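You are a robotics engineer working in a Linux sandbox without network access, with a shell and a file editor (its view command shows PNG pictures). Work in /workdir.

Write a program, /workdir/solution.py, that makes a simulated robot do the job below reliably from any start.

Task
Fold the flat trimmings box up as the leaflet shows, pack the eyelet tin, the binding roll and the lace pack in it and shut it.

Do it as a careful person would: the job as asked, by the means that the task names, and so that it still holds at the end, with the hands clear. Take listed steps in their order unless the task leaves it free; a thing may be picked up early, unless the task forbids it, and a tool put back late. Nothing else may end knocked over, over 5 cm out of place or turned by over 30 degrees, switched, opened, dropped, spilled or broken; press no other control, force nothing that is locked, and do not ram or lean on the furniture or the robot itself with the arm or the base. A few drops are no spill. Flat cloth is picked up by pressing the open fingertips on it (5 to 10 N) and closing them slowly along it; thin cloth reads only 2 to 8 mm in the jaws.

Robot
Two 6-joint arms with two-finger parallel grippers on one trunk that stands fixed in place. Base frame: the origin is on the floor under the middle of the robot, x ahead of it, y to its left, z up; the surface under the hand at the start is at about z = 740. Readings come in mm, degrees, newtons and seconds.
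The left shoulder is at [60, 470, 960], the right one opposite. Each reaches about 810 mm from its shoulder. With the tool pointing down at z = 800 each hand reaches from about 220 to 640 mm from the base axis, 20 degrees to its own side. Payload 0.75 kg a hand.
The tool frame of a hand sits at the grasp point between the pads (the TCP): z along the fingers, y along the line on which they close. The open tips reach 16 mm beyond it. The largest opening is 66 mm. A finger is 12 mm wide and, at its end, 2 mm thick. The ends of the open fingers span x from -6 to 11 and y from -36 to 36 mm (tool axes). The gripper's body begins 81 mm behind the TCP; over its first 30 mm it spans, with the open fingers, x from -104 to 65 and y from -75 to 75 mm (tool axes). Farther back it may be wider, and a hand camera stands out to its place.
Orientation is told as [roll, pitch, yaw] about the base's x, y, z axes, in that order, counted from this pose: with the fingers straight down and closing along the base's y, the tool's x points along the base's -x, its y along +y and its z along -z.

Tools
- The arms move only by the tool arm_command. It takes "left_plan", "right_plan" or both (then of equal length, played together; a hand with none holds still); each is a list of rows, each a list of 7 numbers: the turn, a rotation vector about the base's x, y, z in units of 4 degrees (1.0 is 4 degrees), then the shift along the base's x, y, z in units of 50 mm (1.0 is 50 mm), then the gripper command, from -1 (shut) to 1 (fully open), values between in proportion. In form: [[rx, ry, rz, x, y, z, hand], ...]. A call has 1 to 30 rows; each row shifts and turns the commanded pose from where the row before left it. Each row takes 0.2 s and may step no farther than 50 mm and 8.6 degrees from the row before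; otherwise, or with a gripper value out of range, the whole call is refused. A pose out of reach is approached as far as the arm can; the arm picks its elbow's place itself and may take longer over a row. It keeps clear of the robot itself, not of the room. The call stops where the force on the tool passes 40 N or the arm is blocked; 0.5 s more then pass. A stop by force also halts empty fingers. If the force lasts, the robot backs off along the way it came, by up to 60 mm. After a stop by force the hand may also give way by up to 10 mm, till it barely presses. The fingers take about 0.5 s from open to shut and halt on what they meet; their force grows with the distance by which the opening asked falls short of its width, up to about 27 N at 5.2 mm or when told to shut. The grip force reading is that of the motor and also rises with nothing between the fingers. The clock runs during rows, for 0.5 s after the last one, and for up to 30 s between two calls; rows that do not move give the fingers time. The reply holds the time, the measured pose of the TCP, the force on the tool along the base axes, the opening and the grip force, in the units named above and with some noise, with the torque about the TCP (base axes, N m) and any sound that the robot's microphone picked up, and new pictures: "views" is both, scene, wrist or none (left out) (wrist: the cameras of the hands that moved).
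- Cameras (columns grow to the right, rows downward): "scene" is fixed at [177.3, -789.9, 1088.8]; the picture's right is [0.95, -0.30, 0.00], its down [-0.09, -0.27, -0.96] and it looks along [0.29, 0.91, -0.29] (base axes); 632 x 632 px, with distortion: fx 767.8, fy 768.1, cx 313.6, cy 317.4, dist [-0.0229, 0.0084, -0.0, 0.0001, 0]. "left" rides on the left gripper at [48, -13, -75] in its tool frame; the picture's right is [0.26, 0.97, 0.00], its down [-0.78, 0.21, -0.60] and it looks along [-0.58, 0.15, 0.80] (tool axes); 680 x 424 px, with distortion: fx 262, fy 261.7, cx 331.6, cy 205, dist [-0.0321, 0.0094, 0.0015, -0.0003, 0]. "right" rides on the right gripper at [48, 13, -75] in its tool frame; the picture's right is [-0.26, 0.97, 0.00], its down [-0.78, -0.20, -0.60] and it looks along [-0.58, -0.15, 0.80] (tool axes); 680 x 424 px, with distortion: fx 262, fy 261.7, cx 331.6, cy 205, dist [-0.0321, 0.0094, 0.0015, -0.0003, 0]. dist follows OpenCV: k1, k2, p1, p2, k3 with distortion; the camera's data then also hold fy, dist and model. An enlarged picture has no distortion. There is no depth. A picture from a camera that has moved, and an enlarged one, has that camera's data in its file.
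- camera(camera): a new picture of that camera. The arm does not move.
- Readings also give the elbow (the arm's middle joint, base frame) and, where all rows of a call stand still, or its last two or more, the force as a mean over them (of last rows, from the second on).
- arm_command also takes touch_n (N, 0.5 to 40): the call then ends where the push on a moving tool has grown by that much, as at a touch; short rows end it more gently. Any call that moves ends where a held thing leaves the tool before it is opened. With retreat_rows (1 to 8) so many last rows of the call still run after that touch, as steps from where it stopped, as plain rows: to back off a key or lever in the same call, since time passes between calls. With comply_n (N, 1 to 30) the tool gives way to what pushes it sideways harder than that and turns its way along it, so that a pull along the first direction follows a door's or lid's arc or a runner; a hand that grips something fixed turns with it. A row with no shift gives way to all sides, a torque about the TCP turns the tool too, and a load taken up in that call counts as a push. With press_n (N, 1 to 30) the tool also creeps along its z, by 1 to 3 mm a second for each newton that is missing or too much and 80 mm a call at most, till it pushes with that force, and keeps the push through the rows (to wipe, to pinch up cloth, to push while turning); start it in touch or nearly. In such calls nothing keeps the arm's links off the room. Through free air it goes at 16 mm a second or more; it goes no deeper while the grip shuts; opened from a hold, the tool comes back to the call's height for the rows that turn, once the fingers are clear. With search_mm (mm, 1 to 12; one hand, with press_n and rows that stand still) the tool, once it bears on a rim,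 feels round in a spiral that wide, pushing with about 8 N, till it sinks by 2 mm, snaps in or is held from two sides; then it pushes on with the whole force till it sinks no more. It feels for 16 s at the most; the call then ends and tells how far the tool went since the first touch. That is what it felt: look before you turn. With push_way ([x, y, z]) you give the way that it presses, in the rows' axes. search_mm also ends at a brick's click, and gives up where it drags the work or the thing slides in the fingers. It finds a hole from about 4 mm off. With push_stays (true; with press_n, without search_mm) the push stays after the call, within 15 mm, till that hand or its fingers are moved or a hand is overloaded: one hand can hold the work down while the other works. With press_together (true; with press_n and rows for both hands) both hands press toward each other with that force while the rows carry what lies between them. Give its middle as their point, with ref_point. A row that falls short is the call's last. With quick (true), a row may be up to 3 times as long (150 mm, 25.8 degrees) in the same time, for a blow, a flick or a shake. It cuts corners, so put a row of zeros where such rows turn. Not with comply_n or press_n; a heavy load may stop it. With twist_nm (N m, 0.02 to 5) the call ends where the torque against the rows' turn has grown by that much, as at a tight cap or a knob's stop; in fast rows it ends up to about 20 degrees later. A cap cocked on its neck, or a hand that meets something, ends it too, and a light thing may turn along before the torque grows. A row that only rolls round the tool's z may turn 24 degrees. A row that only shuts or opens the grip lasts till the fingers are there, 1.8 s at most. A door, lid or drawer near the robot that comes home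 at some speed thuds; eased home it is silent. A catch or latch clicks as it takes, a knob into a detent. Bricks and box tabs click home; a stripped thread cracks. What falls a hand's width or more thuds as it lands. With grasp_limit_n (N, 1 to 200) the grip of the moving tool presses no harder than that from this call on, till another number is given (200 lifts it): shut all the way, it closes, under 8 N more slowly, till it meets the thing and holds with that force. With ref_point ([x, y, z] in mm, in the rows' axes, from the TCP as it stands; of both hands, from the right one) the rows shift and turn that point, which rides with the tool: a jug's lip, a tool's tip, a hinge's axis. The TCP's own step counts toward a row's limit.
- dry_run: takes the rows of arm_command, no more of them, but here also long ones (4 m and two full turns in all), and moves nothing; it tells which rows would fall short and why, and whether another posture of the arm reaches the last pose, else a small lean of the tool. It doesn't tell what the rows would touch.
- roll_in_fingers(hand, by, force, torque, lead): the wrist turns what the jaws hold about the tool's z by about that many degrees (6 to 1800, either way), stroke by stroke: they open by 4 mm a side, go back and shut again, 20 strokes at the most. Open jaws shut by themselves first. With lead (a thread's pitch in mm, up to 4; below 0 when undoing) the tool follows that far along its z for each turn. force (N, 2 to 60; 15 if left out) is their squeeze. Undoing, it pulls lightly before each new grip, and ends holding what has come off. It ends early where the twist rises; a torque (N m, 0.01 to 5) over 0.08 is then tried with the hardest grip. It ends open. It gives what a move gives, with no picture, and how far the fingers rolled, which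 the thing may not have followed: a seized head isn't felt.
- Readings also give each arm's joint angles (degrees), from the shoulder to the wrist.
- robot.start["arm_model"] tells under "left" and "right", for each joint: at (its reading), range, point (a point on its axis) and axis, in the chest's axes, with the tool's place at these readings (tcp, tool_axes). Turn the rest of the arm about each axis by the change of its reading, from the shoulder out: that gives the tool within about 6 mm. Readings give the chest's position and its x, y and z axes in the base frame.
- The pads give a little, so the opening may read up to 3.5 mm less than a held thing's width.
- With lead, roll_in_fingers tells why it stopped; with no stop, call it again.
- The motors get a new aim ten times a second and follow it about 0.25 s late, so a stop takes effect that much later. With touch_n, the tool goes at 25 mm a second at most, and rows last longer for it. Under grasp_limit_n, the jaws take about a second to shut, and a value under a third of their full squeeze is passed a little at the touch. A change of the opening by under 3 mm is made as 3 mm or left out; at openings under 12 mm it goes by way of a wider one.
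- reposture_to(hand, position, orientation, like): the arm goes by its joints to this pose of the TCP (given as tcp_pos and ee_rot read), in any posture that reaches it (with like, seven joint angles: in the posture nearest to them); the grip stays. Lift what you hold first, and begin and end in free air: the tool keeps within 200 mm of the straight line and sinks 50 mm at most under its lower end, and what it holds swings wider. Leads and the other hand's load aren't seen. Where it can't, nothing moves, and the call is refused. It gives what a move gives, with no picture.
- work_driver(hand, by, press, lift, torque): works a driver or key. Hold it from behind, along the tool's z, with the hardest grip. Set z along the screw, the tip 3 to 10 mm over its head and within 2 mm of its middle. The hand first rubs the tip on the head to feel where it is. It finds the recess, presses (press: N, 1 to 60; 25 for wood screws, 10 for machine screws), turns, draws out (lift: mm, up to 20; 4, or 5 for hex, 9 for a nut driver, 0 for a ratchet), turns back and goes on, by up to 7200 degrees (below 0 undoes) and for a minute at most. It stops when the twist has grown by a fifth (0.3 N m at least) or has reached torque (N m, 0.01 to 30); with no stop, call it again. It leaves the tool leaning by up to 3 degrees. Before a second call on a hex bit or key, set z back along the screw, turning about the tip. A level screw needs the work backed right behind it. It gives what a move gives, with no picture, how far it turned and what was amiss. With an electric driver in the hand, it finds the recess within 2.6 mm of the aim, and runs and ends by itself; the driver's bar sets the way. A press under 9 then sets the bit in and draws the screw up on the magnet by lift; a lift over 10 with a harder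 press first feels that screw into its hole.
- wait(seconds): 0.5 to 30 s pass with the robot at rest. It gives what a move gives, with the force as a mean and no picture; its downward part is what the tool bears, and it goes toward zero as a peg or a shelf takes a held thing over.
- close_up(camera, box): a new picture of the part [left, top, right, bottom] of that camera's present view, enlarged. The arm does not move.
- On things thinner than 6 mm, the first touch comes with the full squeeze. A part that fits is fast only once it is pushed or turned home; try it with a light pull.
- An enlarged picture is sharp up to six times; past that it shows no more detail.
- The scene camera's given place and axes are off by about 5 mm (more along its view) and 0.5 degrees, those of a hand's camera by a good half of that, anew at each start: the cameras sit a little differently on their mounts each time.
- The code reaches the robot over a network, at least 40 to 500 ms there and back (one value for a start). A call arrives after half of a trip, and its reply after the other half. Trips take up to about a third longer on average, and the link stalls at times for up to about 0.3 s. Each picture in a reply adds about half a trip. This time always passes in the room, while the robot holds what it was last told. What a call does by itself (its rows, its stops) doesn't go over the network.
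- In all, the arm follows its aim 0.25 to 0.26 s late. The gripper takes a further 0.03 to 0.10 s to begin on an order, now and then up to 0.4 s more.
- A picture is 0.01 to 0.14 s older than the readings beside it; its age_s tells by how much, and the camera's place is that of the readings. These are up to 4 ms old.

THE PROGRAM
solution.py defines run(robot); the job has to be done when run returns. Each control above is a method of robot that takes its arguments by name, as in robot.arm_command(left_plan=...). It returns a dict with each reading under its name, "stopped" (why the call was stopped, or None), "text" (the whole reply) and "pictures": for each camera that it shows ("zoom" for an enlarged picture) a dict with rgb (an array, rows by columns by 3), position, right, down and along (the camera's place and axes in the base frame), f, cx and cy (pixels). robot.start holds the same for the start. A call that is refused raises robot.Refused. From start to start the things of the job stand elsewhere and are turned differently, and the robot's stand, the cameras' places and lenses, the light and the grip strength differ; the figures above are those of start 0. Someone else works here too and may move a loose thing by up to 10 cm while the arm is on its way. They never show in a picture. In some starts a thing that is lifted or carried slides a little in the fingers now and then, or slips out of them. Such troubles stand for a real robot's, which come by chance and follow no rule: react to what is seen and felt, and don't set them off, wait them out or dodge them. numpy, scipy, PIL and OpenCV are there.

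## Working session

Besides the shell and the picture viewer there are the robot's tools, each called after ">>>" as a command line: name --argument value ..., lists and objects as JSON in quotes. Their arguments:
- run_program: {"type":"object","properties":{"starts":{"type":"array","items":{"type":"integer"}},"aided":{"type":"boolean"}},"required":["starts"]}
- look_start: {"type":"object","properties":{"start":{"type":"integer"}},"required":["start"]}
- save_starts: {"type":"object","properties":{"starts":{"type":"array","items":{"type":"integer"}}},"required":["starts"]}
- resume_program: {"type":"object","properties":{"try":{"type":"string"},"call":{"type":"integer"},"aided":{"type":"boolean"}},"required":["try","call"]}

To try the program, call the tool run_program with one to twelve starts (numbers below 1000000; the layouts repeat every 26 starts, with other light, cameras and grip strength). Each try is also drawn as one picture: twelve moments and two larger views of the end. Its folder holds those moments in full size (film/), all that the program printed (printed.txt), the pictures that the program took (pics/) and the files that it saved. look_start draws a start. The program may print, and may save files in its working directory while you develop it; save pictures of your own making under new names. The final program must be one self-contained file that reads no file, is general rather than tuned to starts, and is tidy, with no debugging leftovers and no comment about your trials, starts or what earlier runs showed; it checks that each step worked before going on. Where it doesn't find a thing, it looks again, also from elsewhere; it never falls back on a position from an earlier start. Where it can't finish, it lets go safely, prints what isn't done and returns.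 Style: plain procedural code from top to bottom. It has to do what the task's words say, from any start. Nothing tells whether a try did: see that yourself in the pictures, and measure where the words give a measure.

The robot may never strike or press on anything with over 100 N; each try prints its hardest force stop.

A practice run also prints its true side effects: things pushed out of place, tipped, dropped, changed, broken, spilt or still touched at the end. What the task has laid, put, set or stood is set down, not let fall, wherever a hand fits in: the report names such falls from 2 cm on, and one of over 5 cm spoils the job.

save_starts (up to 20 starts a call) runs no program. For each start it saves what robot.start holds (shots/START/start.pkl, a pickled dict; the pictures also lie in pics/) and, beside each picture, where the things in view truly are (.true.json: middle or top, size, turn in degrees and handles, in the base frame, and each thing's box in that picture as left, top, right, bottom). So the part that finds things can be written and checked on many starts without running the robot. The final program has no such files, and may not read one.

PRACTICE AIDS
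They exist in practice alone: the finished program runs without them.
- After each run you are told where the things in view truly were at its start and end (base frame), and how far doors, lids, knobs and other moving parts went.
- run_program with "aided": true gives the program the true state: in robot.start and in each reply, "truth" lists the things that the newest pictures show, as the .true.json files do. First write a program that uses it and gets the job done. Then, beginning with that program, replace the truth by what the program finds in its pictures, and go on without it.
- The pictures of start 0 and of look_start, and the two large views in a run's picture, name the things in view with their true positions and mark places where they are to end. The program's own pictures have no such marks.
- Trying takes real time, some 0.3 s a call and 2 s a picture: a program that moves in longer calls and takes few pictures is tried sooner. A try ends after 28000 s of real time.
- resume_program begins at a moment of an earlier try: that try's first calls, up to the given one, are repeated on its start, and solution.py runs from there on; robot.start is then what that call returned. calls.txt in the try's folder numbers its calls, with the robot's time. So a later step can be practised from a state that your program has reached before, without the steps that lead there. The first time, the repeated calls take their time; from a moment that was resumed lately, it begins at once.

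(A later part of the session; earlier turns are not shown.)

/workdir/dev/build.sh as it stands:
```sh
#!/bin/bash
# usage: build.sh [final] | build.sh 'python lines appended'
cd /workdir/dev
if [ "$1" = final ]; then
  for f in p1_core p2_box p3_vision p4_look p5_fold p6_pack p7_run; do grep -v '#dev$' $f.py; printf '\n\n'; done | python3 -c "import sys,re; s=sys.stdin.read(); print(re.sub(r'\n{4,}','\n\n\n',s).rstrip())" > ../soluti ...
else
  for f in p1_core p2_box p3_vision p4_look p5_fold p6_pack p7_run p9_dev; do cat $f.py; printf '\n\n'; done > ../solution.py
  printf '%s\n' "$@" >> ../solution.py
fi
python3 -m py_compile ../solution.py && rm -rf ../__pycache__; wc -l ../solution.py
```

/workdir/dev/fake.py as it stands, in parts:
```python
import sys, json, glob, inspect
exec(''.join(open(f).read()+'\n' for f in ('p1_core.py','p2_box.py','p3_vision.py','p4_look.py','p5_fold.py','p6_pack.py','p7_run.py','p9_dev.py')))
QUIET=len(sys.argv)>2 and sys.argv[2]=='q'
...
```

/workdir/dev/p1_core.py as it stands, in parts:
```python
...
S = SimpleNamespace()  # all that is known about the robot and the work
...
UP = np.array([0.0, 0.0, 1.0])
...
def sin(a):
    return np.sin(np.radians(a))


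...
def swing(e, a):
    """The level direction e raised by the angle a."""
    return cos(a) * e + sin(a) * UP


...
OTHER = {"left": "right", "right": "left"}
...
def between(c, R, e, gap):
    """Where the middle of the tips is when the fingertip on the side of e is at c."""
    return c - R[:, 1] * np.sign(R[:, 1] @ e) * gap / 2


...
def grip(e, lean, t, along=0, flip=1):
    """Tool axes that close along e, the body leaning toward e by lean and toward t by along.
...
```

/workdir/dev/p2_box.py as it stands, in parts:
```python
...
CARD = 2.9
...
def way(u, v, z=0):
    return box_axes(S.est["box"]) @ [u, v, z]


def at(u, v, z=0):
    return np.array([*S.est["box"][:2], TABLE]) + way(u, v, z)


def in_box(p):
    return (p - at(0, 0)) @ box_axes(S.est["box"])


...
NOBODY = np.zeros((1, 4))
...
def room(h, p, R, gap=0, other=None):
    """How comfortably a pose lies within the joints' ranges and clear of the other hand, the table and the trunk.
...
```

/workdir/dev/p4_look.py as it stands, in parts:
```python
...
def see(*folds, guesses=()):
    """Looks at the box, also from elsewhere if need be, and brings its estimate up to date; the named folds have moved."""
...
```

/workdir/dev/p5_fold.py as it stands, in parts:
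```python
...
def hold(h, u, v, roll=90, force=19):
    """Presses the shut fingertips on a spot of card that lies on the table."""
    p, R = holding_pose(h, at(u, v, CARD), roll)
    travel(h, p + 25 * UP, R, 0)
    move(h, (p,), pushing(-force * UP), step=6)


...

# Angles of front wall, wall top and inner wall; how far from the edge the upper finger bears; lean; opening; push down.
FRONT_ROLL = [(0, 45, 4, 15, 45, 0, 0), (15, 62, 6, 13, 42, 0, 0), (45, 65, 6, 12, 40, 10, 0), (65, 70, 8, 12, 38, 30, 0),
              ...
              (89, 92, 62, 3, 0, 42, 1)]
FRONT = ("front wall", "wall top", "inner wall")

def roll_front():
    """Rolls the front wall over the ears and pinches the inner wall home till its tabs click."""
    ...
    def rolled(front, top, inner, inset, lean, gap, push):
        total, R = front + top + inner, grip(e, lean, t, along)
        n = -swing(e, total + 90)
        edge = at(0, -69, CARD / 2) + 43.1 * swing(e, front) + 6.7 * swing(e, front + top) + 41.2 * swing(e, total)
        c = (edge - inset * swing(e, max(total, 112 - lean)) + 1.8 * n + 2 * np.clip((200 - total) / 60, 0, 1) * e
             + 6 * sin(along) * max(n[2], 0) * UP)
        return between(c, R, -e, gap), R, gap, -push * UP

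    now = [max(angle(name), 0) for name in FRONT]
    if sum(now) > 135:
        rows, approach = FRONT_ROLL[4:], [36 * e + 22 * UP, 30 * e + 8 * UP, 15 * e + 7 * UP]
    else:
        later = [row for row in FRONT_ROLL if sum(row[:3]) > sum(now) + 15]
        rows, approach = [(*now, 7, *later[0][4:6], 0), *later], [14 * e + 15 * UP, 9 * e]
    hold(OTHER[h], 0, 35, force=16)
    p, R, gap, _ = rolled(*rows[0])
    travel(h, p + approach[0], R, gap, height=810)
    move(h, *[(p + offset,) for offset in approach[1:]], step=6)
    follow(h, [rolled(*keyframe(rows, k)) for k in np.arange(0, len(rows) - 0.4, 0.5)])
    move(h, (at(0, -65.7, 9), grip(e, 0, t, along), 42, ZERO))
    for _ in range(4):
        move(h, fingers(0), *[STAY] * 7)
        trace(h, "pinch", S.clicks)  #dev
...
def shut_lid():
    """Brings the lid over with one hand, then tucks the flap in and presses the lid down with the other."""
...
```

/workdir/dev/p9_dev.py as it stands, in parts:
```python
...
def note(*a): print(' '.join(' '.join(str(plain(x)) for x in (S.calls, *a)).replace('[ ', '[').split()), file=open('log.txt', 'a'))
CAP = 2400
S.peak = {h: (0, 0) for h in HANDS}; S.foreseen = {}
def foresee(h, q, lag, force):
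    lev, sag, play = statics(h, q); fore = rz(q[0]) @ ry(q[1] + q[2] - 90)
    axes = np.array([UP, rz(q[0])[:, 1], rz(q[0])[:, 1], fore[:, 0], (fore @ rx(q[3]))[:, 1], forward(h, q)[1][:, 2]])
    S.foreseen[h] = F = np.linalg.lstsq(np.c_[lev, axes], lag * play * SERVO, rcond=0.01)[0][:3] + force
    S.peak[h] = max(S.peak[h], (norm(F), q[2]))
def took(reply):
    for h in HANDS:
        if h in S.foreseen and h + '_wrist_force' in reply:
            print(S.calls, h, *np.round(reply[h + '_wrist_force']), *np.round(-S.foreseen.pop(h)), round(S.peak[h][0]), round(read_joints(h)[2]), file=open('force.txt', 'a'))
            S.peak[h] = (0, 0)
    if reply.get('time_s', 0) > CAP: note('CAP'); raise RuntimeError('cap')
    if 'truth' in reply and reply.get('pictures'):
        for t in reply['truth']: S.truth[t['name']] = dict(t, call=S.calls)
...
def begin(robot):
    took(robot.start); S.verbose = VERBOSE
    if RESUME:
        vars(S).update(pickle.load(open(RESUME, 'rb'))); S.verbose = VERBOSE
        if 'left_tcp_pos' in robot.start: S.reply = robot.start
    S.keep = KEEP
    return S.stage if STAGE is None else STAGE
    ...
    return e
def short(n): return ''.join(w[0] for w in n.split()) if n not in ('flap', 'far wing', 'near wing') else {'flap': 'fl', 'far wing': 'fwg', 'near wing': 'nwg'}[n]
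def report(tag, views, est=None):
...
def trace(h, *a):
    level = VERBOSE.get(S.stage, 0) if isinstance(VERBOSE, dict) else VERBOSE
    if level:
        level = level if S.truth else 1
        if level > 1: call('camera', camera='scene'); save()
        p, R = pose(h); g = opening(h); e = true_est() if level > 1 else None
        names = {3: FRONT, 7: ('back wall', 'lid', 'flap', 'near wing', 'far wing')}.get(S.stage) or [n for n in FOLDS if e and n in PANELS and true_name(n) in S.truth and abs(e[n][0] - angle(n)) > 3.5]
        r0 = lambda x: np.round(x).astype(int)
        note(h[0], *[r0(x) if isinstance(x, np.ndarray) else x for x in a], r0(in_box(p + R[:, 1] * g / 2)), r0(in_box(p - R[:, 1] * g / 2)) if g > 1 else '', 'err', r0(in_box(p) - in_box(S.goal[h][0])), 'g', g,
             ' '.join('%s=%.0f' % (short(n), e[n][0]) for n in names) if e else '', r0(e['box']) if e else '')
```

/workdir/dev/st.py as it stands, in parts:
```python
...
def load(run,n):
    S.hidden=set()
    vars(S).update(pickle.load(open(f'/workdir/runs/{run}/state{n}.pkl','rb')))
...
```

```bash
cd /workdir/dev; cp -r /workdir/dev /workdir/dev_094 2>/dev/null; python3 - <<'E'
s=open('p9_dev.py').read()
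s=s.replace('''    took(robot.start); S.verbose = VERBOSE
    if RESUME:
''','''    global RESUME, STAGE, LAST
    took(robot.start); S.verbose = VERBOSE
    if isinstance(RESUME, list):
        when = lambda run, n: float(open(f'/workdir/runs/{run}/calls.txt').read().split('\\n')[n - 1].split()[1])
        run, n, STAGE = min(RESUME, key=lambda x: abs(when(*x[:2]) - robot.start['time_s']))
        RESUME, LAST = f'/workdir/runs/{run}/state{n}.pkl', STAGE
        note('resume', run, n, robot.start['time_s'], when(run, n))
    if RESUME:
''')
open('p9_dev.py','w').write(s)
s=open('p5_fold.py').read()
a=s.index('# Angles of front wall, wall top and inner wall;'); b=s.index('FRONT = (')
s=s[:a]+'''# Angles of front wall, wall top and inner wall; how far from the edge the upper finger bears; lean; opening; push.
# It bears close to the wall top till that is folded, else the inner wall's crease might give way in its stead.
FRONT_ROLL = [(0, 45, 4, 15, 45, 0, 0), (15, 55, 6, 18, 45, 0, 0), (45, 40, 6, 28, 45, 8, 1), (75, 30, 8, 32, 42, 28, 2),
              (90, 33, 10, 32, 40, 36, 7), (90, 60, 12, 30, 38, 44, 8), (90, 88, 12, 26, 35, 46, 7), (89, 92, 12, 13, 35, 46, 2),
              (89, 92, 35, 11, 25, 44, 1), (89, 92, 52, 8, 10, 42, 1), (89, 92, 62, 3, 0, 42, 1)]
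'''+s[b:]
s=s.replace("return between(c, R, -e, gap), R, gap, -push * UP","return between(c, R, -e, gap), R, gap, -push * n")
s=s.replace("rows, approach = FRONT_ROLL[4:], [36","rows, approach = [(72, 98, 10, 12, 35, 48, 1), *FRONT_ROLL[7:]], [36")
s=s.replace("hold(OTHER[h], 0, 35, force=16)","hold(OTHER[h], 0, 35, force=22)")
open('p5_fold.py','w').write(s)
E
head -3 ../runs/094_start14/calls.txt; grep -n '^384 ' ../runs/094_start14/calls.txt; grep -n '^640 ' ../runs/094_start2/calls.txt; python3 - <<'E'
import pickle,sys
sys.path.insert(0,'/workdir/dev')
s=pickle.load(open('/workdir/runs/094_start14/state384.pkl','rb')); print(s['reply'].keys())
E
```

```text
1 0.9 s reposture_to
2 1.8 s reposture_to
3 4.9 s arm_command
384:384 734.6 s close_up
640:640 1291.4 s close_up
dict_keys(['stopped', 'text', 'time_s', 'left_tcp_pos', 'left_ee_rot', 'left_wrist_force', 'left_mean force', 'left_torque', 'left_finger_gap', 'left_gripper_force', 'left_joint angles', 'left_elbow', 'right_tcp_pos', 'right_ee_rot', 'right_wrist_force', 'right_mean force', 'right_torque', 'right_finger_gap', 'right_gripper_force', 'right_joint angles', 'right_elbow', "right joints allow a turn about the tool's z of", 'chest position', 'chest axes', 'truth'])
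```

```bash
cd /workdir/dev; ./build.sh 'RESUME=[("094_start14",384,3),("094_start2",640,7),("094_start4",353,3),("094_start7",672,7)]; VERBOSE=2
def lock_front():
    roll_front(); see(guesses=[dict(zip(FRONT, a)) for a in ((51, 55, 55), (89, 88, 92))]); note("clicks", S.clicks)
def shut_box():
    shut_lid(); see("back wall", "lid")'; cat > /tmp/a.py <<'E'
exec(open('st.py').read())
load('094_start14',384)
e,t,along=way(0,-1),way(-1,0),25
for row in FRONT_ROLL:
    front, top, inner, inset, lean, gap, push=row
    total, R = front + top + inner, grip(e, lean, t, along)
    n = -swing(e, total + 90)
    edge = at(0, -69, CARD / 2) + 43.1 * swing(e, front) + 6.7 * swing(e, front + top) + 41.2 * swing(e, total)
    c = (edge - inset * swing(e, max(total, 112 - lean)) + 1.8 * n + 2 * np.clip((200 - total) / 60, 0, 1) * e + 6 * sin(along) * max(n[2], 0) * UP)
    p=between(c,R,-e,gap)
    print(row,in_box(c),in_box(2*p-c),round(room('right',p,R,gap,NOBODY)))
E
python3 /tmp/a.py
```

```text
2003 ../solution.py
(0, 45, 4, 15, 45, 0, 0) [  -0.  -141.4   22.3] [  -0.  -141.4   22.3] 12
(15, 55, 6, 18, 45, 0, 0) [  -0.  -122.3   41. ] [  -0.  -122.3   41. ] 15
(45, 40, 6, 28, 45, 8, 1) [  -0.  -103.6   51.9] [   0.  -109.3   46.2] 15
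(75, 30, 8, 32, 42, 28, 2) [  0.  -78.5  59.7] [  0.  -99.3  41. ] 15
(90, 33, 10, 32, 40, 36, 7) [  0.  -62.4  59.9] [ -0.  -90.   36.7] 13
(90, 60, 12, 30, 38, 44, 8) [ -0.  -54.4  55.5] [ -0.  -89.   28.4] 11
(90, 88, 12, 26, 35, 46, 7) [ -0.  -47.4  46.4] [ -0. -85.  20.] 8
(89, 92, 12, 13, 35, 46, 2) [ -0.  -35.4  42.3] [ -0.  -73.1  15.9] 7
(89, 92, 35, 11, 25, 44, 1) [ -0.  -37.6  30.2] [ -0.  -77.4  11.6] -1
(89, 92, 52, 8, 10, 42, 1) [ -0.  -41.6  20.5] [ -0.  -83.   13.2] 1
(89, 92, 62, 3, 0, 42, 1) [  0.  -44.1  12.4] [  0.  -86.1  12.4] 10
```

>>> resume_program --try "094_start14" --call 384 --aided true

```text
start 14: the program ran to its end; ended at 788 s after 47 calls; force stops 1, the hardest at 40 N; side effects: none; picture: runs/095_start14/film.png
truly, at the start (base frame, mm): flat trimmings box middle [480.0, -144.0, 741.0], turned 19.0 degrees; eyelet tin middle [595.0, 287.0, 748.0], turned -75.0 degrees; flat trimmings box inside top [479.0, -143.0, 743.0], turned 19.0 degrees; binding roll middle [502.0, 170.0, 748.0], turned -160.0 degrees; lace pack middle [572.0, -345.0, 748.0], turned -153.0 degrees; flat trimmings box lid flap middle [396.0, 99.0, 741.0], turned to 0.0 degrees (shut 90.0, open 0.0); flat trimmings box left lid wing middle [324.0, -9.0, 741.0], turned to 0.0 degrees (shut 90.0, open 0.0); flat trimmings box lid middle [422.0, 22.0, 741.0], turned to 0.0 degrees (shut 90.0, open 0.0); flat trimmings box left side middle [373.0, -181.0, 741.0], turned to 0.0 degrees (shut 90.0, open 0.0); flat trimmings box left back ear middle [344.0, -96.0, 741.0], turned to 0.0 degrees (shut 90.0, open 0.0); flat trimmings box left front ear middle [403.0, -269.0, 741.0], turned to -0.0 degrees (shut 90.0, open 0.0);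 flat trimmings box right lid wing middle [519.0, 58.0, 741.0], turned to 0.0 degrees (shut 90.0, open 0.0); flat trimmings box back wall middle [450.0, -59.0, 741.0], turned to -0.0 degrees (shut 90.0, open 0.0); flat trimmings box front wall middle [509.0, -230.0, 741.0], turned to -0.0 degrees (shut 90.0, open 0.0); flat trimmings box wall top middle [517.0, -254.0, 741.0], turned to -0.0 degrees (shut 90.0, open 0.0); flat trimmings box right back ear middle [557.0, -22.0, 741.0], turned to 0.0 degrees (shut 90.0, open 0.0)
truly, at the end (base frame, mm): flat trimmings box middle [377.0, 16.0, 741.0], turned 23.0 degrees; eyelet tin middle [595.0, 287.0, 748.0], turned -75.0 degrees; flat trimmings box inside top [377.0, 17.0, 743.0], turned 23.0 degrees; binding roll middle [477.0, 290.0, 748.0], turned -160.0 degrees; lace pack middle [572.0, -345.0, 748.0], turned -153.0 degrees; flat trimmings box inner wall middle [414.0, -68.0, 805.0], turned to 21.0 degrees (shut 90.0, open 0.0); flat trimmings box wall top middle [415.0, -70.0, 781.0], turned to 22.5 degrees (shut 90.0, open 0.0); flat trimmings box left front ear middle [339.0, -74.0, 769.0], turned to 86.7 degrees (shut 90.0, open 0.0); flat trimmings box right lid wing middle [401.0, 221.0, 742.0], turned to 0.2 degrees (shut 90.0, open 0.0); flat trimmings box lid flap middle [275.0, 252.0, 742.0], turned to 0.3 degrees (shut 90.0, open 0.0); flat trimmings box lid middle [307.0, 178.0, 742.0], turned to -0.0 degrees (shut 90.0, open 0.0); flat trimmings box right back ear middle [417.0, 108.0, 768.0], turned to 82.3 degrees (shut 90.0, open 0.0); flat trimmings box front wall middle [410.0, -59.0, 759.0], turned to 55.7 degrees (shut 90.0, open 0.0); flat trimmings box back wall middle [341.0, 99.0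, 742.0], turned to 0.0 degrees (shut 90.0, open 0.0); flat trimmings box left side middle [288.0, -23.0, 762.0], turned to 75.4 degrees (shut 90.0, open 0.0); flat trimmings box right front ear middle [469.0, -18.0, 769.0], turned to 86.7 degrees (shut 90.0, open 0.0)
truly, parts that move: flat trimmings box lid flap turns from 90 (shut) to 0 (open) degrees: 0 at the start, 0 to 0.5 on the way, 0.3 at the end; flat trimmings box left lid wing turns from 90 (shut) to 0 (open) degrees: 0 at the start, 0 to 0.4 on the way, 0.3 at the end; flat trimmings box lid turns from 90 (shut) to 0 (open) degrees: 0 at the start, -0.2 to 0.2 on the way, -0 at the end; flat trimmings box left side turns from 90 (shut) to 0 (open) degrees: 0 at the start, 0 to 144.4 on the way, 75.4 at the end; flat trimmings box left back ear turns from 90 (shut) to 0 (open) degrees: 0 at the start, -23.2 to 143.9 on the way, 81.6 at the end; flat trimmings box left front ear turns from 90 (shut) to 0 (open) degrees: -0 at the start, -23.2 to 149.6 on the way, 86.7 at the end; flat trimmings box right lid wing turns from 90 (shut) to 0 (open) degrees: 0 at the start, 0 to 0.4 on the way, 0.2 at the end; flat trimmings box back wall turns from 90 (shut) to 0 (open) degrees: -0 at the start, -0.4 to 0.3 on the way, 0 at the end
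Stopped: stopped in row 2 (right hand): the force on the tool passed its limit at 40 N (the readings are from after the stop); the commanded pose is now the measured one. Not done: the front wall, the lid's flaps, the back wall, packing, shutting.
```

>>> resume_program --try "094_start2" --call 640 --aided true

```text
start 2: the program ran to its end; ended at 1396 s after 62 calls; force stops 0; side effects: none; picture: runs/096_start2/film.png
truly, at the start (base frame, mm): flat trimmings box middle [368.0, 9.0, 741.0], turned 159.0 degrees; eyelet tin middle [617.0, 252.0, 748.0], turned -89.0 degrees; flat trimmings box inside top [368.0, 7.0, 743.0], turned 159.0 degrees; binding roll middle [412.0, 291.0, 748.0], turned 39.0 degrees; lace pack middle [406.0, -317.0, 748.0], turned -149.0 degrees; flat trimmings box back wall middle [336.0, -76.0, 741.0], turned to -0.0 degrees (shut 90.0, open 0.0); flat trimmings box lid middle [305.0, -156.0, 741.0], turned to -0.0 degrees (shut 90.0, open 0.0); flat trimmings box left back ear middle [441.0, -116.0, 741.0], turned to 0.0 degrees (shut 90.0, open 0.0); flat trimmings box right back ear middle [230.0, -35.0, 741.0], turned to 0.0 degrees (shut 90.0, open 0.0); flat trimmings box left lid wing middle [400.0, -196.0, 741.0], turned to 0.0 degrees (shut 90.0, open 0.0); flat trimmings box right lid wing middle [208.0, -121.0, 741.0], turned to 0.0 degrees (shut 90.0, open 0.0); flat trimmings box lid flap middle [275.0, -231.0, 741.0], turned to 0.0 degrees (shut 90.0, open 0.0); flat trimmings box left side middle [474.0, -32.0, 741.0], turned to 0.0 degrees (shut 90.0, open 0.0); flat trimmings box right side middle [263.0, 49.0, 741.0], turned to 0.0 degrees (shut 90.0, open 0.0); flat trimmings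 box front wall middle [401.0, 93.0, 741.0], turned to -0.0 degrees (shut 90.0, open 0.0); flat trimmings box right front ear middle [296.0, 136.0, 741.0], turned to -0.0 degrees (shut 90.0, open 0.0)
truly, at the end (base frame, mm): flat trimmings box middle [431.0, 32.0, 741.0], turned 152.0 degrees; eyelet tin middle [466.0, 26.0, 751.0], turned -117.0 degrees; binding roll middle [408.0, 67.0, 751.0], turned 41.0 degrees; lace pack middle [413.0, 2.0, 751.0], turned 148.0 degrees; flat trimmings box lid flap middle [407.0, -14.0, 913.0], turned to 21.1 degrees (shut 90.0, open 0.0); flat trimmings box left lid wing middle [478.0, -63.0, 836.0], turned to 95.1 degrees (shut 90.0, open 0.0); flat trimmings box lid middle [394.0, -38.0, 837.0], turned to 53.3 degrees (shut 90.0, open 0.0); flat trimmings box right lid wing middle [326.0, 16.0, 836.0], turned to 96.5 degrees (shut 90.0, open 0.0); flat trimmings box left back ear middle [459.0, -59.0, 763.0], turned to 86.0 degrees (shut 90.0, open 0.0); flat trimmings box right front ear middle [404.0, 120.0, 764.0], turned to 89.5 degrees (shut 90.0, open 0.0); flat trimmings box wall top middle [461.0, 90.0, 785.0], turned to 84.4 degrees (shut 90.0, open 0.0); flat trimmings box back wall middle [392.0, -41.0, 759.0], turned to 52.2 degrees (shut 90.0, open 0.0); flat trimmings box front wall middle [463.0, 93.0, 763.0], turned to 89.3 degrees (shut 90.0, open 0.0); flat trimmings box inner wall middle [459.0, 87.0, 764.0], turned to 94.6 degrees (shut 90.0, open 0.0); flat trimmings box right side middle [349.0, 74.0, 763.0], turned to 88.9 degrees (shut 90.0, open 0.0); flat trimmings box right back ear middle [340.0, 3.0, 763.0], turned to 86.0 degrees (shut 90.0, open 0.0)
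truly, parts that move: flat trimmings box back wall turns from 90 (shut) to 0 (open) degrees: -0 at the start, -0.4 to 90.7 on the way, 52.2 at the end; flat trimmings box lid turns from 90 (shut) to 0 (open) degrees: -0 at the start, -0.6 to 88.7 on the way, 53.3 at the end; flat trimmings box left back ear turns from 90 (shut) to 0 (open) degrees: 0 at the start, -10.3 to 146 on the way, 86 at the end; flat trimmings box right back ear turns from 90 (shut) to 0 (open) degrees: 0 at the start, -23.3 to 147.9 on the way, 86 at the end; flat trimmings box left lid wing turns from 90 (shut) to 0 (open) degrees: 0 at the start, 0 to 163 on the way, 95.1 at the end; flat trimmings box right lid wing turns from 90 (shut) to 0 (open) degrees: 0 at the start, 0 to 165.8 on the way, 96.5 at the end; flat trimmings box lid flap turns from 90 (shut) to 0 (open) degrees: 0 at the start, -1.1 to 113.9 on the way, 21.1 at the end; flat trimmings box left side turns from 90 (shut) to 0 (open) degrees: 0 at the start, 0 to 139.3 on the way, 88.9 at the end
The box is folded, packed and shut.
```

```bash
cd /workdir/runs; ls -dl --time-style=full-iso 09[5-9]*; for r in 095* 096*; do cut -c1-170 $r/log.txt; done
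```

```text
drwxr-xr-x 4 agent agent 4096 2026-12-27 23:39:15.029974150 +0000 095_start14
drwxr-xr-x 4 agent agent 4096 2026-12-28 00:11:08.053888239 +0000 096_start2
0 resume 094_start14 384 734.6 734.6
390 r [0 1 0] [ 2 -165 4] err [2 -6 -1] g 0.0 fw=0 wt=2 iw=13 [397 -22 24]
392 r [-1 2 2] [ 0 -157 11] err [0 -5 -3] g 0.0 fw=2 wt=4 iw=17 [397 -22 24]
394 r [-1 3 2] [ 2 -152 20] err [ 2 -11 -2] g 0.0 fw=3 wt=9 iw=25 [397 -21 24]
396 r [-2 4 1] [ 3 -137 37] err [3 -5 4] g 0.0 fw=7 wt=16 iw=40 [397 -21 24]
398 r [-2 4 1] [ 2 -127 41] err [2 -4 0] g 0.0 fw=17 wt=16 iw=41 [397 -21 24]
400 r [-2 5 -1] [ 2 -114 51] [ 2 -117 49] err [2 -1 4] g 3.6 fw=31 wt=18 iw=44 [397 -21 24]
402 r [-1 2 -1] [-4 -89 52] [-4 -94 47] err [-4 15 1] g 7.1 fw=71 wt=8 iw=22 [397 -21 24]
404 r [-1 1 1] [-6 -85 52] [-6 -97 40] err [-6 7 -5] g 17.9 fw=76 wt=8 iw=22 [397 -21 24]
406 r [0 0 1] [-2 -72 60] [-1 -93 41] err [-1 7 0] g 27.6 fw=87 wt=8 iw=22 [397 -21 24]
408 r [0 0 1] [-1 -67 61] [-1 -90 40] err [-1 4 1] g 31.4 fw=91 wt=10 iw=24 [397 -21 24]
410 r [0 0 1] [-1 -62 60] [-1 -89 37] err [-1 1 0] g 36.1 fw=92 wt=16 iw=32 [397 -21 24]
412 r [0 -1 1] [-1 -55 59] [-1 -86 33] err [-1 3 0] g 40.3 fw=95 wt=21 iw=39 [397 -21 24]
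414 r [0 -1 2] [-1 -51 55] [-1 -86 27] err [-1 3 -1] g 45.1 fw=97 wt=34 iw=41 [397 -21 24]
416 r [1 -1 1] [-1 -50 53] [-1 -86 26] err [-1 1 1] g 45.6 fw=97 wt=40 iw=39 [397 -21 24]
418 r [0 -1 -2] [ 2 -49 53] [ 2 -86 26] err [2 -1 6] g 46.1 fw=97 wt=43 iw=35 [397 -21 24]
420 r [0 0 -6] [ 6 -48 53] [ 5 -85 26] err [6 -6 8] g 45.6 fw=97 wt=44 iw=35 [397 -21 24]
422 r [0 1 -6] [ 8 -46 53] [ 8 -83 26] err [ 8 -11 11] g 45.4 fw=98 wt=45 iw=34 [398 -20 25]
423 STOP stopped in row 2 (right hand): the force on the tool passed its limit at 40 N (the readings are from after the stop); the commanded pose is now the measured one 
431 GAVE UP stopped in row 2 (right hand): the force on the tool passed its limit at 40 N (the readings are from after the stop); the commanded pose is now the measured o
0 resume 094_start2 640 1291.4 1291.4
664 see agree 0.91 [431.7 40.9 151.7] [-0.3 2.9 0.7] bw=91 l=63 nbe=85/90 fbe=82/90
670 l 61.5 0.6 [ 1 -74 82] [ 1 -47 110] err [1 -1 0] g 38.9 bw=91 l=65 fl=63 nwg=97 fwg=95 [432 38 151]
672 l 73.5 0.9 [ 0 -70 78] [ 0 -43 105] err [0 -1 -1] g 39.0 bw=90 l=66 fl=72 nwg=97 fwg=95 [432 38 151]
674 l 85.5 1.3 [ 0 -66 76] [ 0 -38 103] err [0 0 -1] g 39.1 bw=90 l=66 fl=81 nwg=97 fwg=95 [432 38 151]
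676 l 97.5 1.9 [ 1 -63 74] [ 1 -35 102] err [1 -2 -1] g 39.2 bw=90 l=66 fl=86 nwg=97 fwg=95 [432 38 151]
678 l 108 1.8 [-2 -55 73] [-2 -27 101] err [-2 3 -1] g 39.1 bw=88 l=71 fl=91 nwg=96 fwg=95 [429 35 152]
680 l down 67.5 [-2 -53 68] [-2 -34 87] err [-2 2 -2] g 27.4 bw=87 l=74 fl=92 nwg=96 fwg=95 [429 34 153]
682 l down 71.5 [ 0 -54 60] [-1 -35 79] err [-1 3 -1] g 27.4 bw=87 l=78 fl=92 nwg=96 fwg=95 [429 34 153]
684 l down 75.5 [ 1 -54 57] [ 0 -34 78] err [0 4 6] g 28.8 bw=86 l=79 fl=90 nwg=96 fwg=95 [429 34 153]
686 l off flap 30 [ 0 -57 65] [ 1 -33 79] err [0 2 1] g 27.4 bw=86 l=79 fl=88 nwg=96 fwg=95 [429 34 153]
688 l off flap 15 [ 0 -70 67] [ 0 -33 77] err [0 1 -1] g 37.4 bw=88 l=77 fl=65 nwg=96 fwg=95 [429 34 153]
690 l off flap -3 [ 0 -77 77] [ 0 -33 75] err [-1 1 -3] g 44.4 bw=90 l=76 fl=65 nwg=96 fwg=95 [429 34 153]
694 l pressed [ 3 -78 54] [ 3 -35 52] err [2 0 4] g 43.9 bw=90 l=88 fl=5 nwg=96 fwg=95 [430 32 153]
702 doubts (flap)
702 see agree 0.94 [429.7 35.1 153.1] [-1.3 3.1 1.1] bw=54 l=51 fl=23
```

```bash
cd /workdir/runs/095_start14; ls pics | head -50 | tr '\n' ' '; cat force.txt | tail -8; python3 - <<'E'
import glob,cv2,numpy as np
fs=sorted(glob.glob('pics/*scene.png'))
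print(len(fs))
im=cv2.imread(fs[-1]); print(im.shape)
ims=[cv2.imread(f) for f in (fs[-6],fs[-3],fs[-1])]
cv2.imwrite('/tmp/m.png',np.hstack(ims))
E
```

```text
433_zoom.json 433_zoom.png 439_scene.json 439_scene.png 441_scene.json 441_scene.png 443_scene.json 443_scene.png 445_scene.json 445_scene.png 447_scene.json 447_scene.png 449_scene.json 449_scene.png 451_scene.json 451_scene.png 453_scene.json 453_scene.png 455_scene.json 455_scene.png 457_scene.json 457_scene.png 459_scene.json 459_scene.png 461_scene.json 461_scene.png 463_scene.json 463_scene.png 465_scene.json 465_scene.png 467_scene.json 467_scene.png 469_scene.json 469_scene.png 471_scene.json 471_scene.png 421 right -15.0 -20.0 31.0 -11.0 -10.0 18.0 23 104
423 right -1.0 -1.0 4.0 -1.0 -3.0 -2.0 4 104
424 left 9.0 -11.0 -7.0 12.0 -15.0 -7.0 21 87
425 left 1.0 -2.0 -7.0 1.0 -1.0 -8.0 8 78
427 left 11.0 -5.0 -0.0 13.0 -5.0 2.0 21 110
428 right 9.0 7.0 -8.0 12.0 9.0 -8.0 18 108
429 right -0.0 0.0 -7.0 -0.0 0.0 -9.0 10 104
431 right 11.0 6.0 -1.0 13.0 7.0 1.0 17 105
17
(632, 632, 3)
```

View /tmp/m.png

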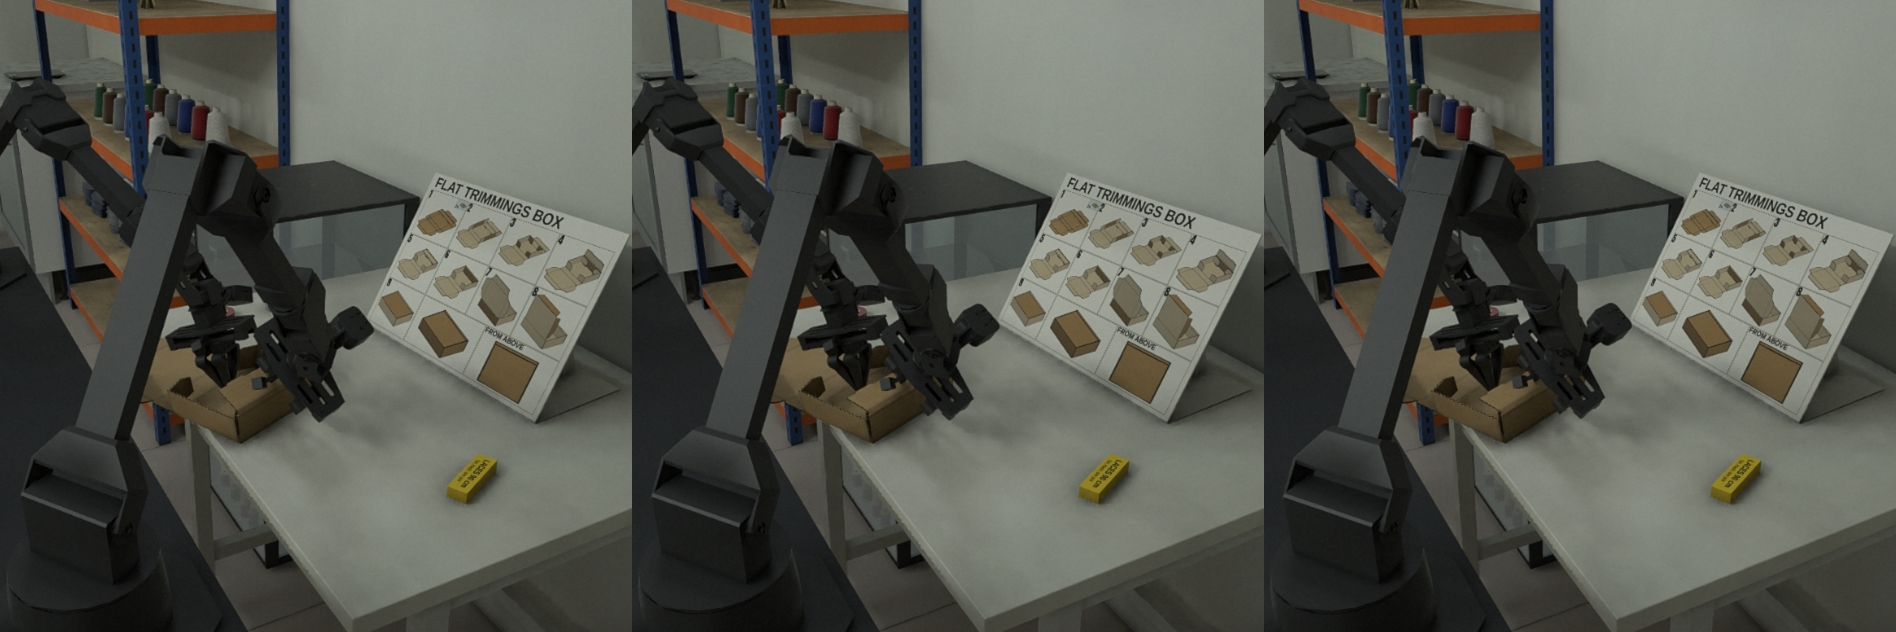

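```bash
cd /workdir/dev; python3 - <<'E'
s=open('p9_dev.py').read()
s=s.replace("names = {3: FRONT,","names = {3: (*FRONT, 'near side', 'far side', 'near front ear', 'far front ear'),")
s=s.replace("def short(n): return ''.join(w[0] for w in n.split())","def short(n): return ''.join(w[0] for w in n.split())")
open('p9_dev.py','w').write(s)
E
cat > x3.py <<'E'
RESUME=[("094_start14",384,3),("094_start2",640,7),("094_start4",353,3),("094_start7",672,7)]; VERBOSE=2
def shut_box():
    shut_lid(); see("back wall", "lid")
def lock_front():
    roll_front(); see(guesses=[dict(zip(FRONT, a)) for a in ((51, 55, 55), (89, 88, 92))]); note("clicks", S.clicks)
E
./build.sh "$(cat x3.py)
_trace=trace
def trace(h,*a):
    _trace(h,*a)
    if S.calls>414:
        v=close_view('scene', np.array([at(u,v,z) for u in (-95,95) for v in (-75,-20) for z in (0,60)]),5); cv2.imwrite('z%d.png'%S.calls, v.picture['rgb'][...,::-1])
        cv2.imwrite('l%d.png'%S.calls, call('camera',camera='left')['pictures']['left']['rgb'][...,::-1])
    if S.calls>430: raise RuntimeError
"
```

```text
2011 ../solution.py
```

>>> resume_program --try "094_start14" --call 384 --aided true

```text
start 14: the program ran to its end; ended at 790 s after 51 calls; force stops 1, the hardest at 40 N; side effects: none; picture: runs/097_start14/film.png
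truly, at the start (base frame, mm): flat trimmings box middle [480.0, -144.0, 741.0], turned 19.0 degrees; eyelet tin middle [595.0, 287.0, 748.0], turned -75.0 degrees; flat trimmings box inside top [479.0, -143.0, 743.0], turned 19.0 degrees; binding roll middle [502.0, 170.0, 748.0], turned -160.0 degrees; lace pack middle [572.0, -345.0, 748.0], turned -153.0 degrees; flat trimmings box lid flap middle [396.0, 99.0, 741.0], turned to 0.0 degrees (shut 90.0, open 0.0); flat trimmings box left lid wing middle [324.0, -9.0, 741.0], turned to 0.0 degrees (shut 90.0, open 0.0); flat trimmings box lid middle [422.0, 22.0, 741.0], turned to 0.0 degrees (shut 90.0, open 0.0); flat trimmings box left side middle [373.0, -181.0, 741.0], turned to 0.0 degrees (shut 90.0, open 0.0); flat trimmings box left back ear middle [344.0, -96.0, 741.0], turned to 0.0 degrees (shut 90.0, open 0.0); flat trimmings box left front ear middle [403.0, -269.0, 741.0], turned to -0.0 degrees (shut 90.0, open 0.0); flat trimmings box right lid wing middle [519.0, 58.0, 741.0], turned to 0.0 degrees (shut 90.0, open 0.0); flat trimmings box back wall middle [450.0, -59.0, 741.0], turned to -0.0 degrees (shut 90.0, open 0.0); flat trimmings box front wall middle [509.0, -230.0, 741.0], turned to -0.0 degrees (shut 90.0, open 0.0); flat trimmings box wall top middle [517.0, -254.0, 741.0], turned to -0.0 degrees (shut 90.0, open 0.0); flat trimmings box right back ear middle [557.0, -22.0, 741.0], turned to 0.0 degrees (shut 90.0, open 0.0)
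truly, at the end (base frame, mm): flat trimmings box middle [379.0, 14.0, 741.0], turned 24.0 degrees; eyelet tin middle [595.0, 287.0, 748.0], turned -75.0 degrees; flat trimmings box inside top [378.0, 16.0, 743.0], turned 24.0 degrees; binding roll middle [477.0, 290.0, 748.0], turned -160.0 degrees; lace pack middle [572.0, -345.0, 748.0], turned -153.0 degrees; flat trimmings box inner wall middle [415.0, -68.0, 806.0], turned to 20.4 degrees (shut 90.0, open 0.0); flat trimmings box wall top middle [416.0, -70.0, 782.0], turned to 20.8 degrees (shut 90.0, open 0.0); flat trimmings box left front ear middle [339.0, -77.0, 771.0], turned to 86.7 degrees (shut 90.0, open 0.0); flat trimmings box right lid wing middle [401.0, 220.0, 742.0], turned to 0.2 degrees (shut 90.0, open 0.0); flat trimmings box lid flap middle [275.0, 250.0, 742.0], turned to 0.3 degrees (shut 90.0, open 0.0); flat trimmings box lid middle [308.0, 176.0, 741.0], turned to -0.0 degrees (shut 90.0, open 0.0); flat trimmings box right back ear middle [420.0, 108.0, 770.0], turned to 82.3 degrees (shut 90.0, open 0.0); flat trimmings box front wall middle [411.0, -59.0, 760.0], turned to 58.2 degrees (shut 90.0, open 0.0); flat trimmings box left side middle [288.0, -25.0, 762.0], turned to 70.2 degrees (shut 90.0, open 0.0); flat trimmings box back wall middle [342.0, 98.0, 741.0], turned to 0.0 degrees (shut 90.0, open 0.0); flat trimmings box right front ear middle [473.0, -18.0, 771.0], turned to 86.7 degrees (shut 90.0, open 0.0)
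truly, parts that move: flat trimmings box lid flap turns from 90 (shut) to 0 (open) degrees: 0 at the start, 0 to 0.3 on the way, 0.3 at the end; flat trimmings box left lid wing turns from 90 (shut) to 0 (open) degrees: 0 at the start, 0 to 0 on the way, 0 at the end; flat trimmings box lid turns from 90 (shut) to 0 (open) degrees: 0 at the start, -0.1 to 0 on the way, -0 at the end; flat trimmings box left side turns from 90 (shut) to 0 (open) degrees: 0 at the start, 0 to 85.6 on the way, 70.2 at the end; flat trimmings box left back ear turns from 90 (shut) to 0 (open) degrees: 0 at the start, 0 to 81.7 on the way, 81.6 at the end; flat trimmings box left front ear turns from 90 (shut) to 0 (open) degrees: -0 at the start, -0 to 138.3 on the way, 86.7 at the end; flat trimmings box right lid wing turns from 90 (shut) to 0 (open) degrees: 0 at the start, 0 to 0.3 on the way, 0.2 at the end; flat trimmings box back wall turns from 90 (shut) to 0 (open) degrees: -0 at the start, -0 to 0.2 on the way, 0 at the end
Stopped: stopped in row 2 (right hand): the force on the tool passed its limit at 40 N (the readings are from after the stop); the commanded pose is now the measured one. Not done: the front wall, the lid's flaps, the back wall, packing, shutting.
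```

```bash
cd /workdir/runs/097*; cut -c1-170 log.txt; ls *.png; python3 - <<'E'
import glob,cv2,numpy as np
z=sorted(glob.glob('z*.png')); l=sorted(glob.glob('l4*.png'))
a=[cv2.imread(f) for f in (z[0],z[-1],l[-1])]
a=[cv2.resize(x,(int(x.shape[1]*480/x.shape[0]),480)) for x in a]
cv2.imwrite('/tmp/m.png',np.hstack(a))
E
```

```text
0 resume 094_start14 384 734.6 734.6
390 r [0 0 0] [ 1 -160 4] err [1 -2 -1] g 0.0 fw=0 wt=2 iw=13 ns=86 fs=82 nfe=86 ffe=87 [397 -22 24]
392 r [0 1 2] [ 1 -158 11] err [1 -6 -4] g 0.0 fw=2 wt=4 iw=16 ns=86 fs=82 nfe=86 ffe=87 [397 -22 24]
394 r [-1 3 2] [ 2 -153 21] err [ 2 -12 -2] g 0.0 fw=3 wt=8 iw=24 ns=86 fs=82 nfe=86 ffe=87 [397 -22 24]
396 r [-2 4 1] [ 3 -140 35] err [3 -9 2] g 0.0 fw=6 wt=16 iw=38 ns=86 fs=82 nfe=86 ffe=87 [397 -22 24]
398 r [-2 4 1] [ 2 -126 41] err [2 -3 0] g 0.0 fw=18 wt=16 iw=42 ns=86 fs=82 nfe=86 ffe=87 [397 -22 24]
400 r [-2 4 -1] [ 2 -114 52] [ 2 -117 49] err [2 0 4] g 3.6 fw=33 wt=16 iw=42 ns=86 fs=82 nfe=86 ffe=87 [397 -22 24]
402 r [-1 2 -1] [-6 -90 53] [-5 -95 48] err [-5 14 1] g 7.1 fw=70 wt=8 iw=22 ns=86 fs=82 nfe=87 ffe=87 [397 -21 24]
404 r [-1 1 1] [-5 -85 54] [-5 -98 41] err [-5 6 -4] g 17.9 fw=76 wt=7 iw=22 ns=85 fs=82 nfe=88 ffe=87 [397 -21 24]
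406 r [0 0 1] [-3 -72 59] [-2 -92 41] err [-2 7 0] g 27.7 fw=88 wt=7 iw=22 ns=85 fs=82 nfe=89 ffe=89 [397 -21 24]
408 r [0 0 1] [-2 -67 60] [-2 -91 39] err [-2 3 0] g 31.5 fw=91 wt=10 iw=24 ns=85 fs=82 nfe=92 ffe=91 [397 -21 24]
410 r [0 0 1] [-2 -61 60] [-2 -88 37] err [-2 1 0] g 36.0 fw=94 wt=15 iw=31 ns=81 fs=81 nfe=122 ffe=124 [397 -21 24]
412 r [0 -1 2] [-1 -54 59] [-1 -85 33] err [-1 4 0] g 40.5 fw=97 wt=19 iw=38 ns=76 fs=79 nfe=128 ffe=142 [397 -21 24]
414 r [1 -1 2] [-1 -50 56] [-1 -85 28] err [-1 4 0] g 44.9 fw=99 wt=29 iw=40 ns=73 fs=77 nfe=132 ffe=145 [397 -21 24]
416 r [1 -2 1] [-1 -48 54] [-1 -84 26] err [-1 3 2] g 45.6 fw=100 wt=34 iw=39 ns=72 fs=75 nfe=134 ffe=145 [397 -21 24]
420 r [1 -2 -2] [ 1 -47 53] [ 2 -85 26] err [1 0 6] g 46.3 fw=101 wt=38 iw=35 ns=73 fs=72 nfe=136 ffe=138 [397 -21 24]
424 r [0 -1 -6] [ 4 -46 53] [ 4 -84 27] err [4 -5 8] g 45.6 fw=101 wt=39 iw=34 ns=73 fs=72 nfe=137 ffe=138 [397 -21 24]
427 STOP stopped in row 2 (right hand): the force on the tool passed its limit at 40 N (the readings are from after the stop); the commanded pose is now the measured one 
435 GAVE UP stopped in row 2 (right hand): the force on the tool passed its limit at 40 N (the readings are from after the stop); the commanded pose is now the measured o
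film.png
l417.png
l421.png
l425.png
z417.png
z421.png
z425.png
```

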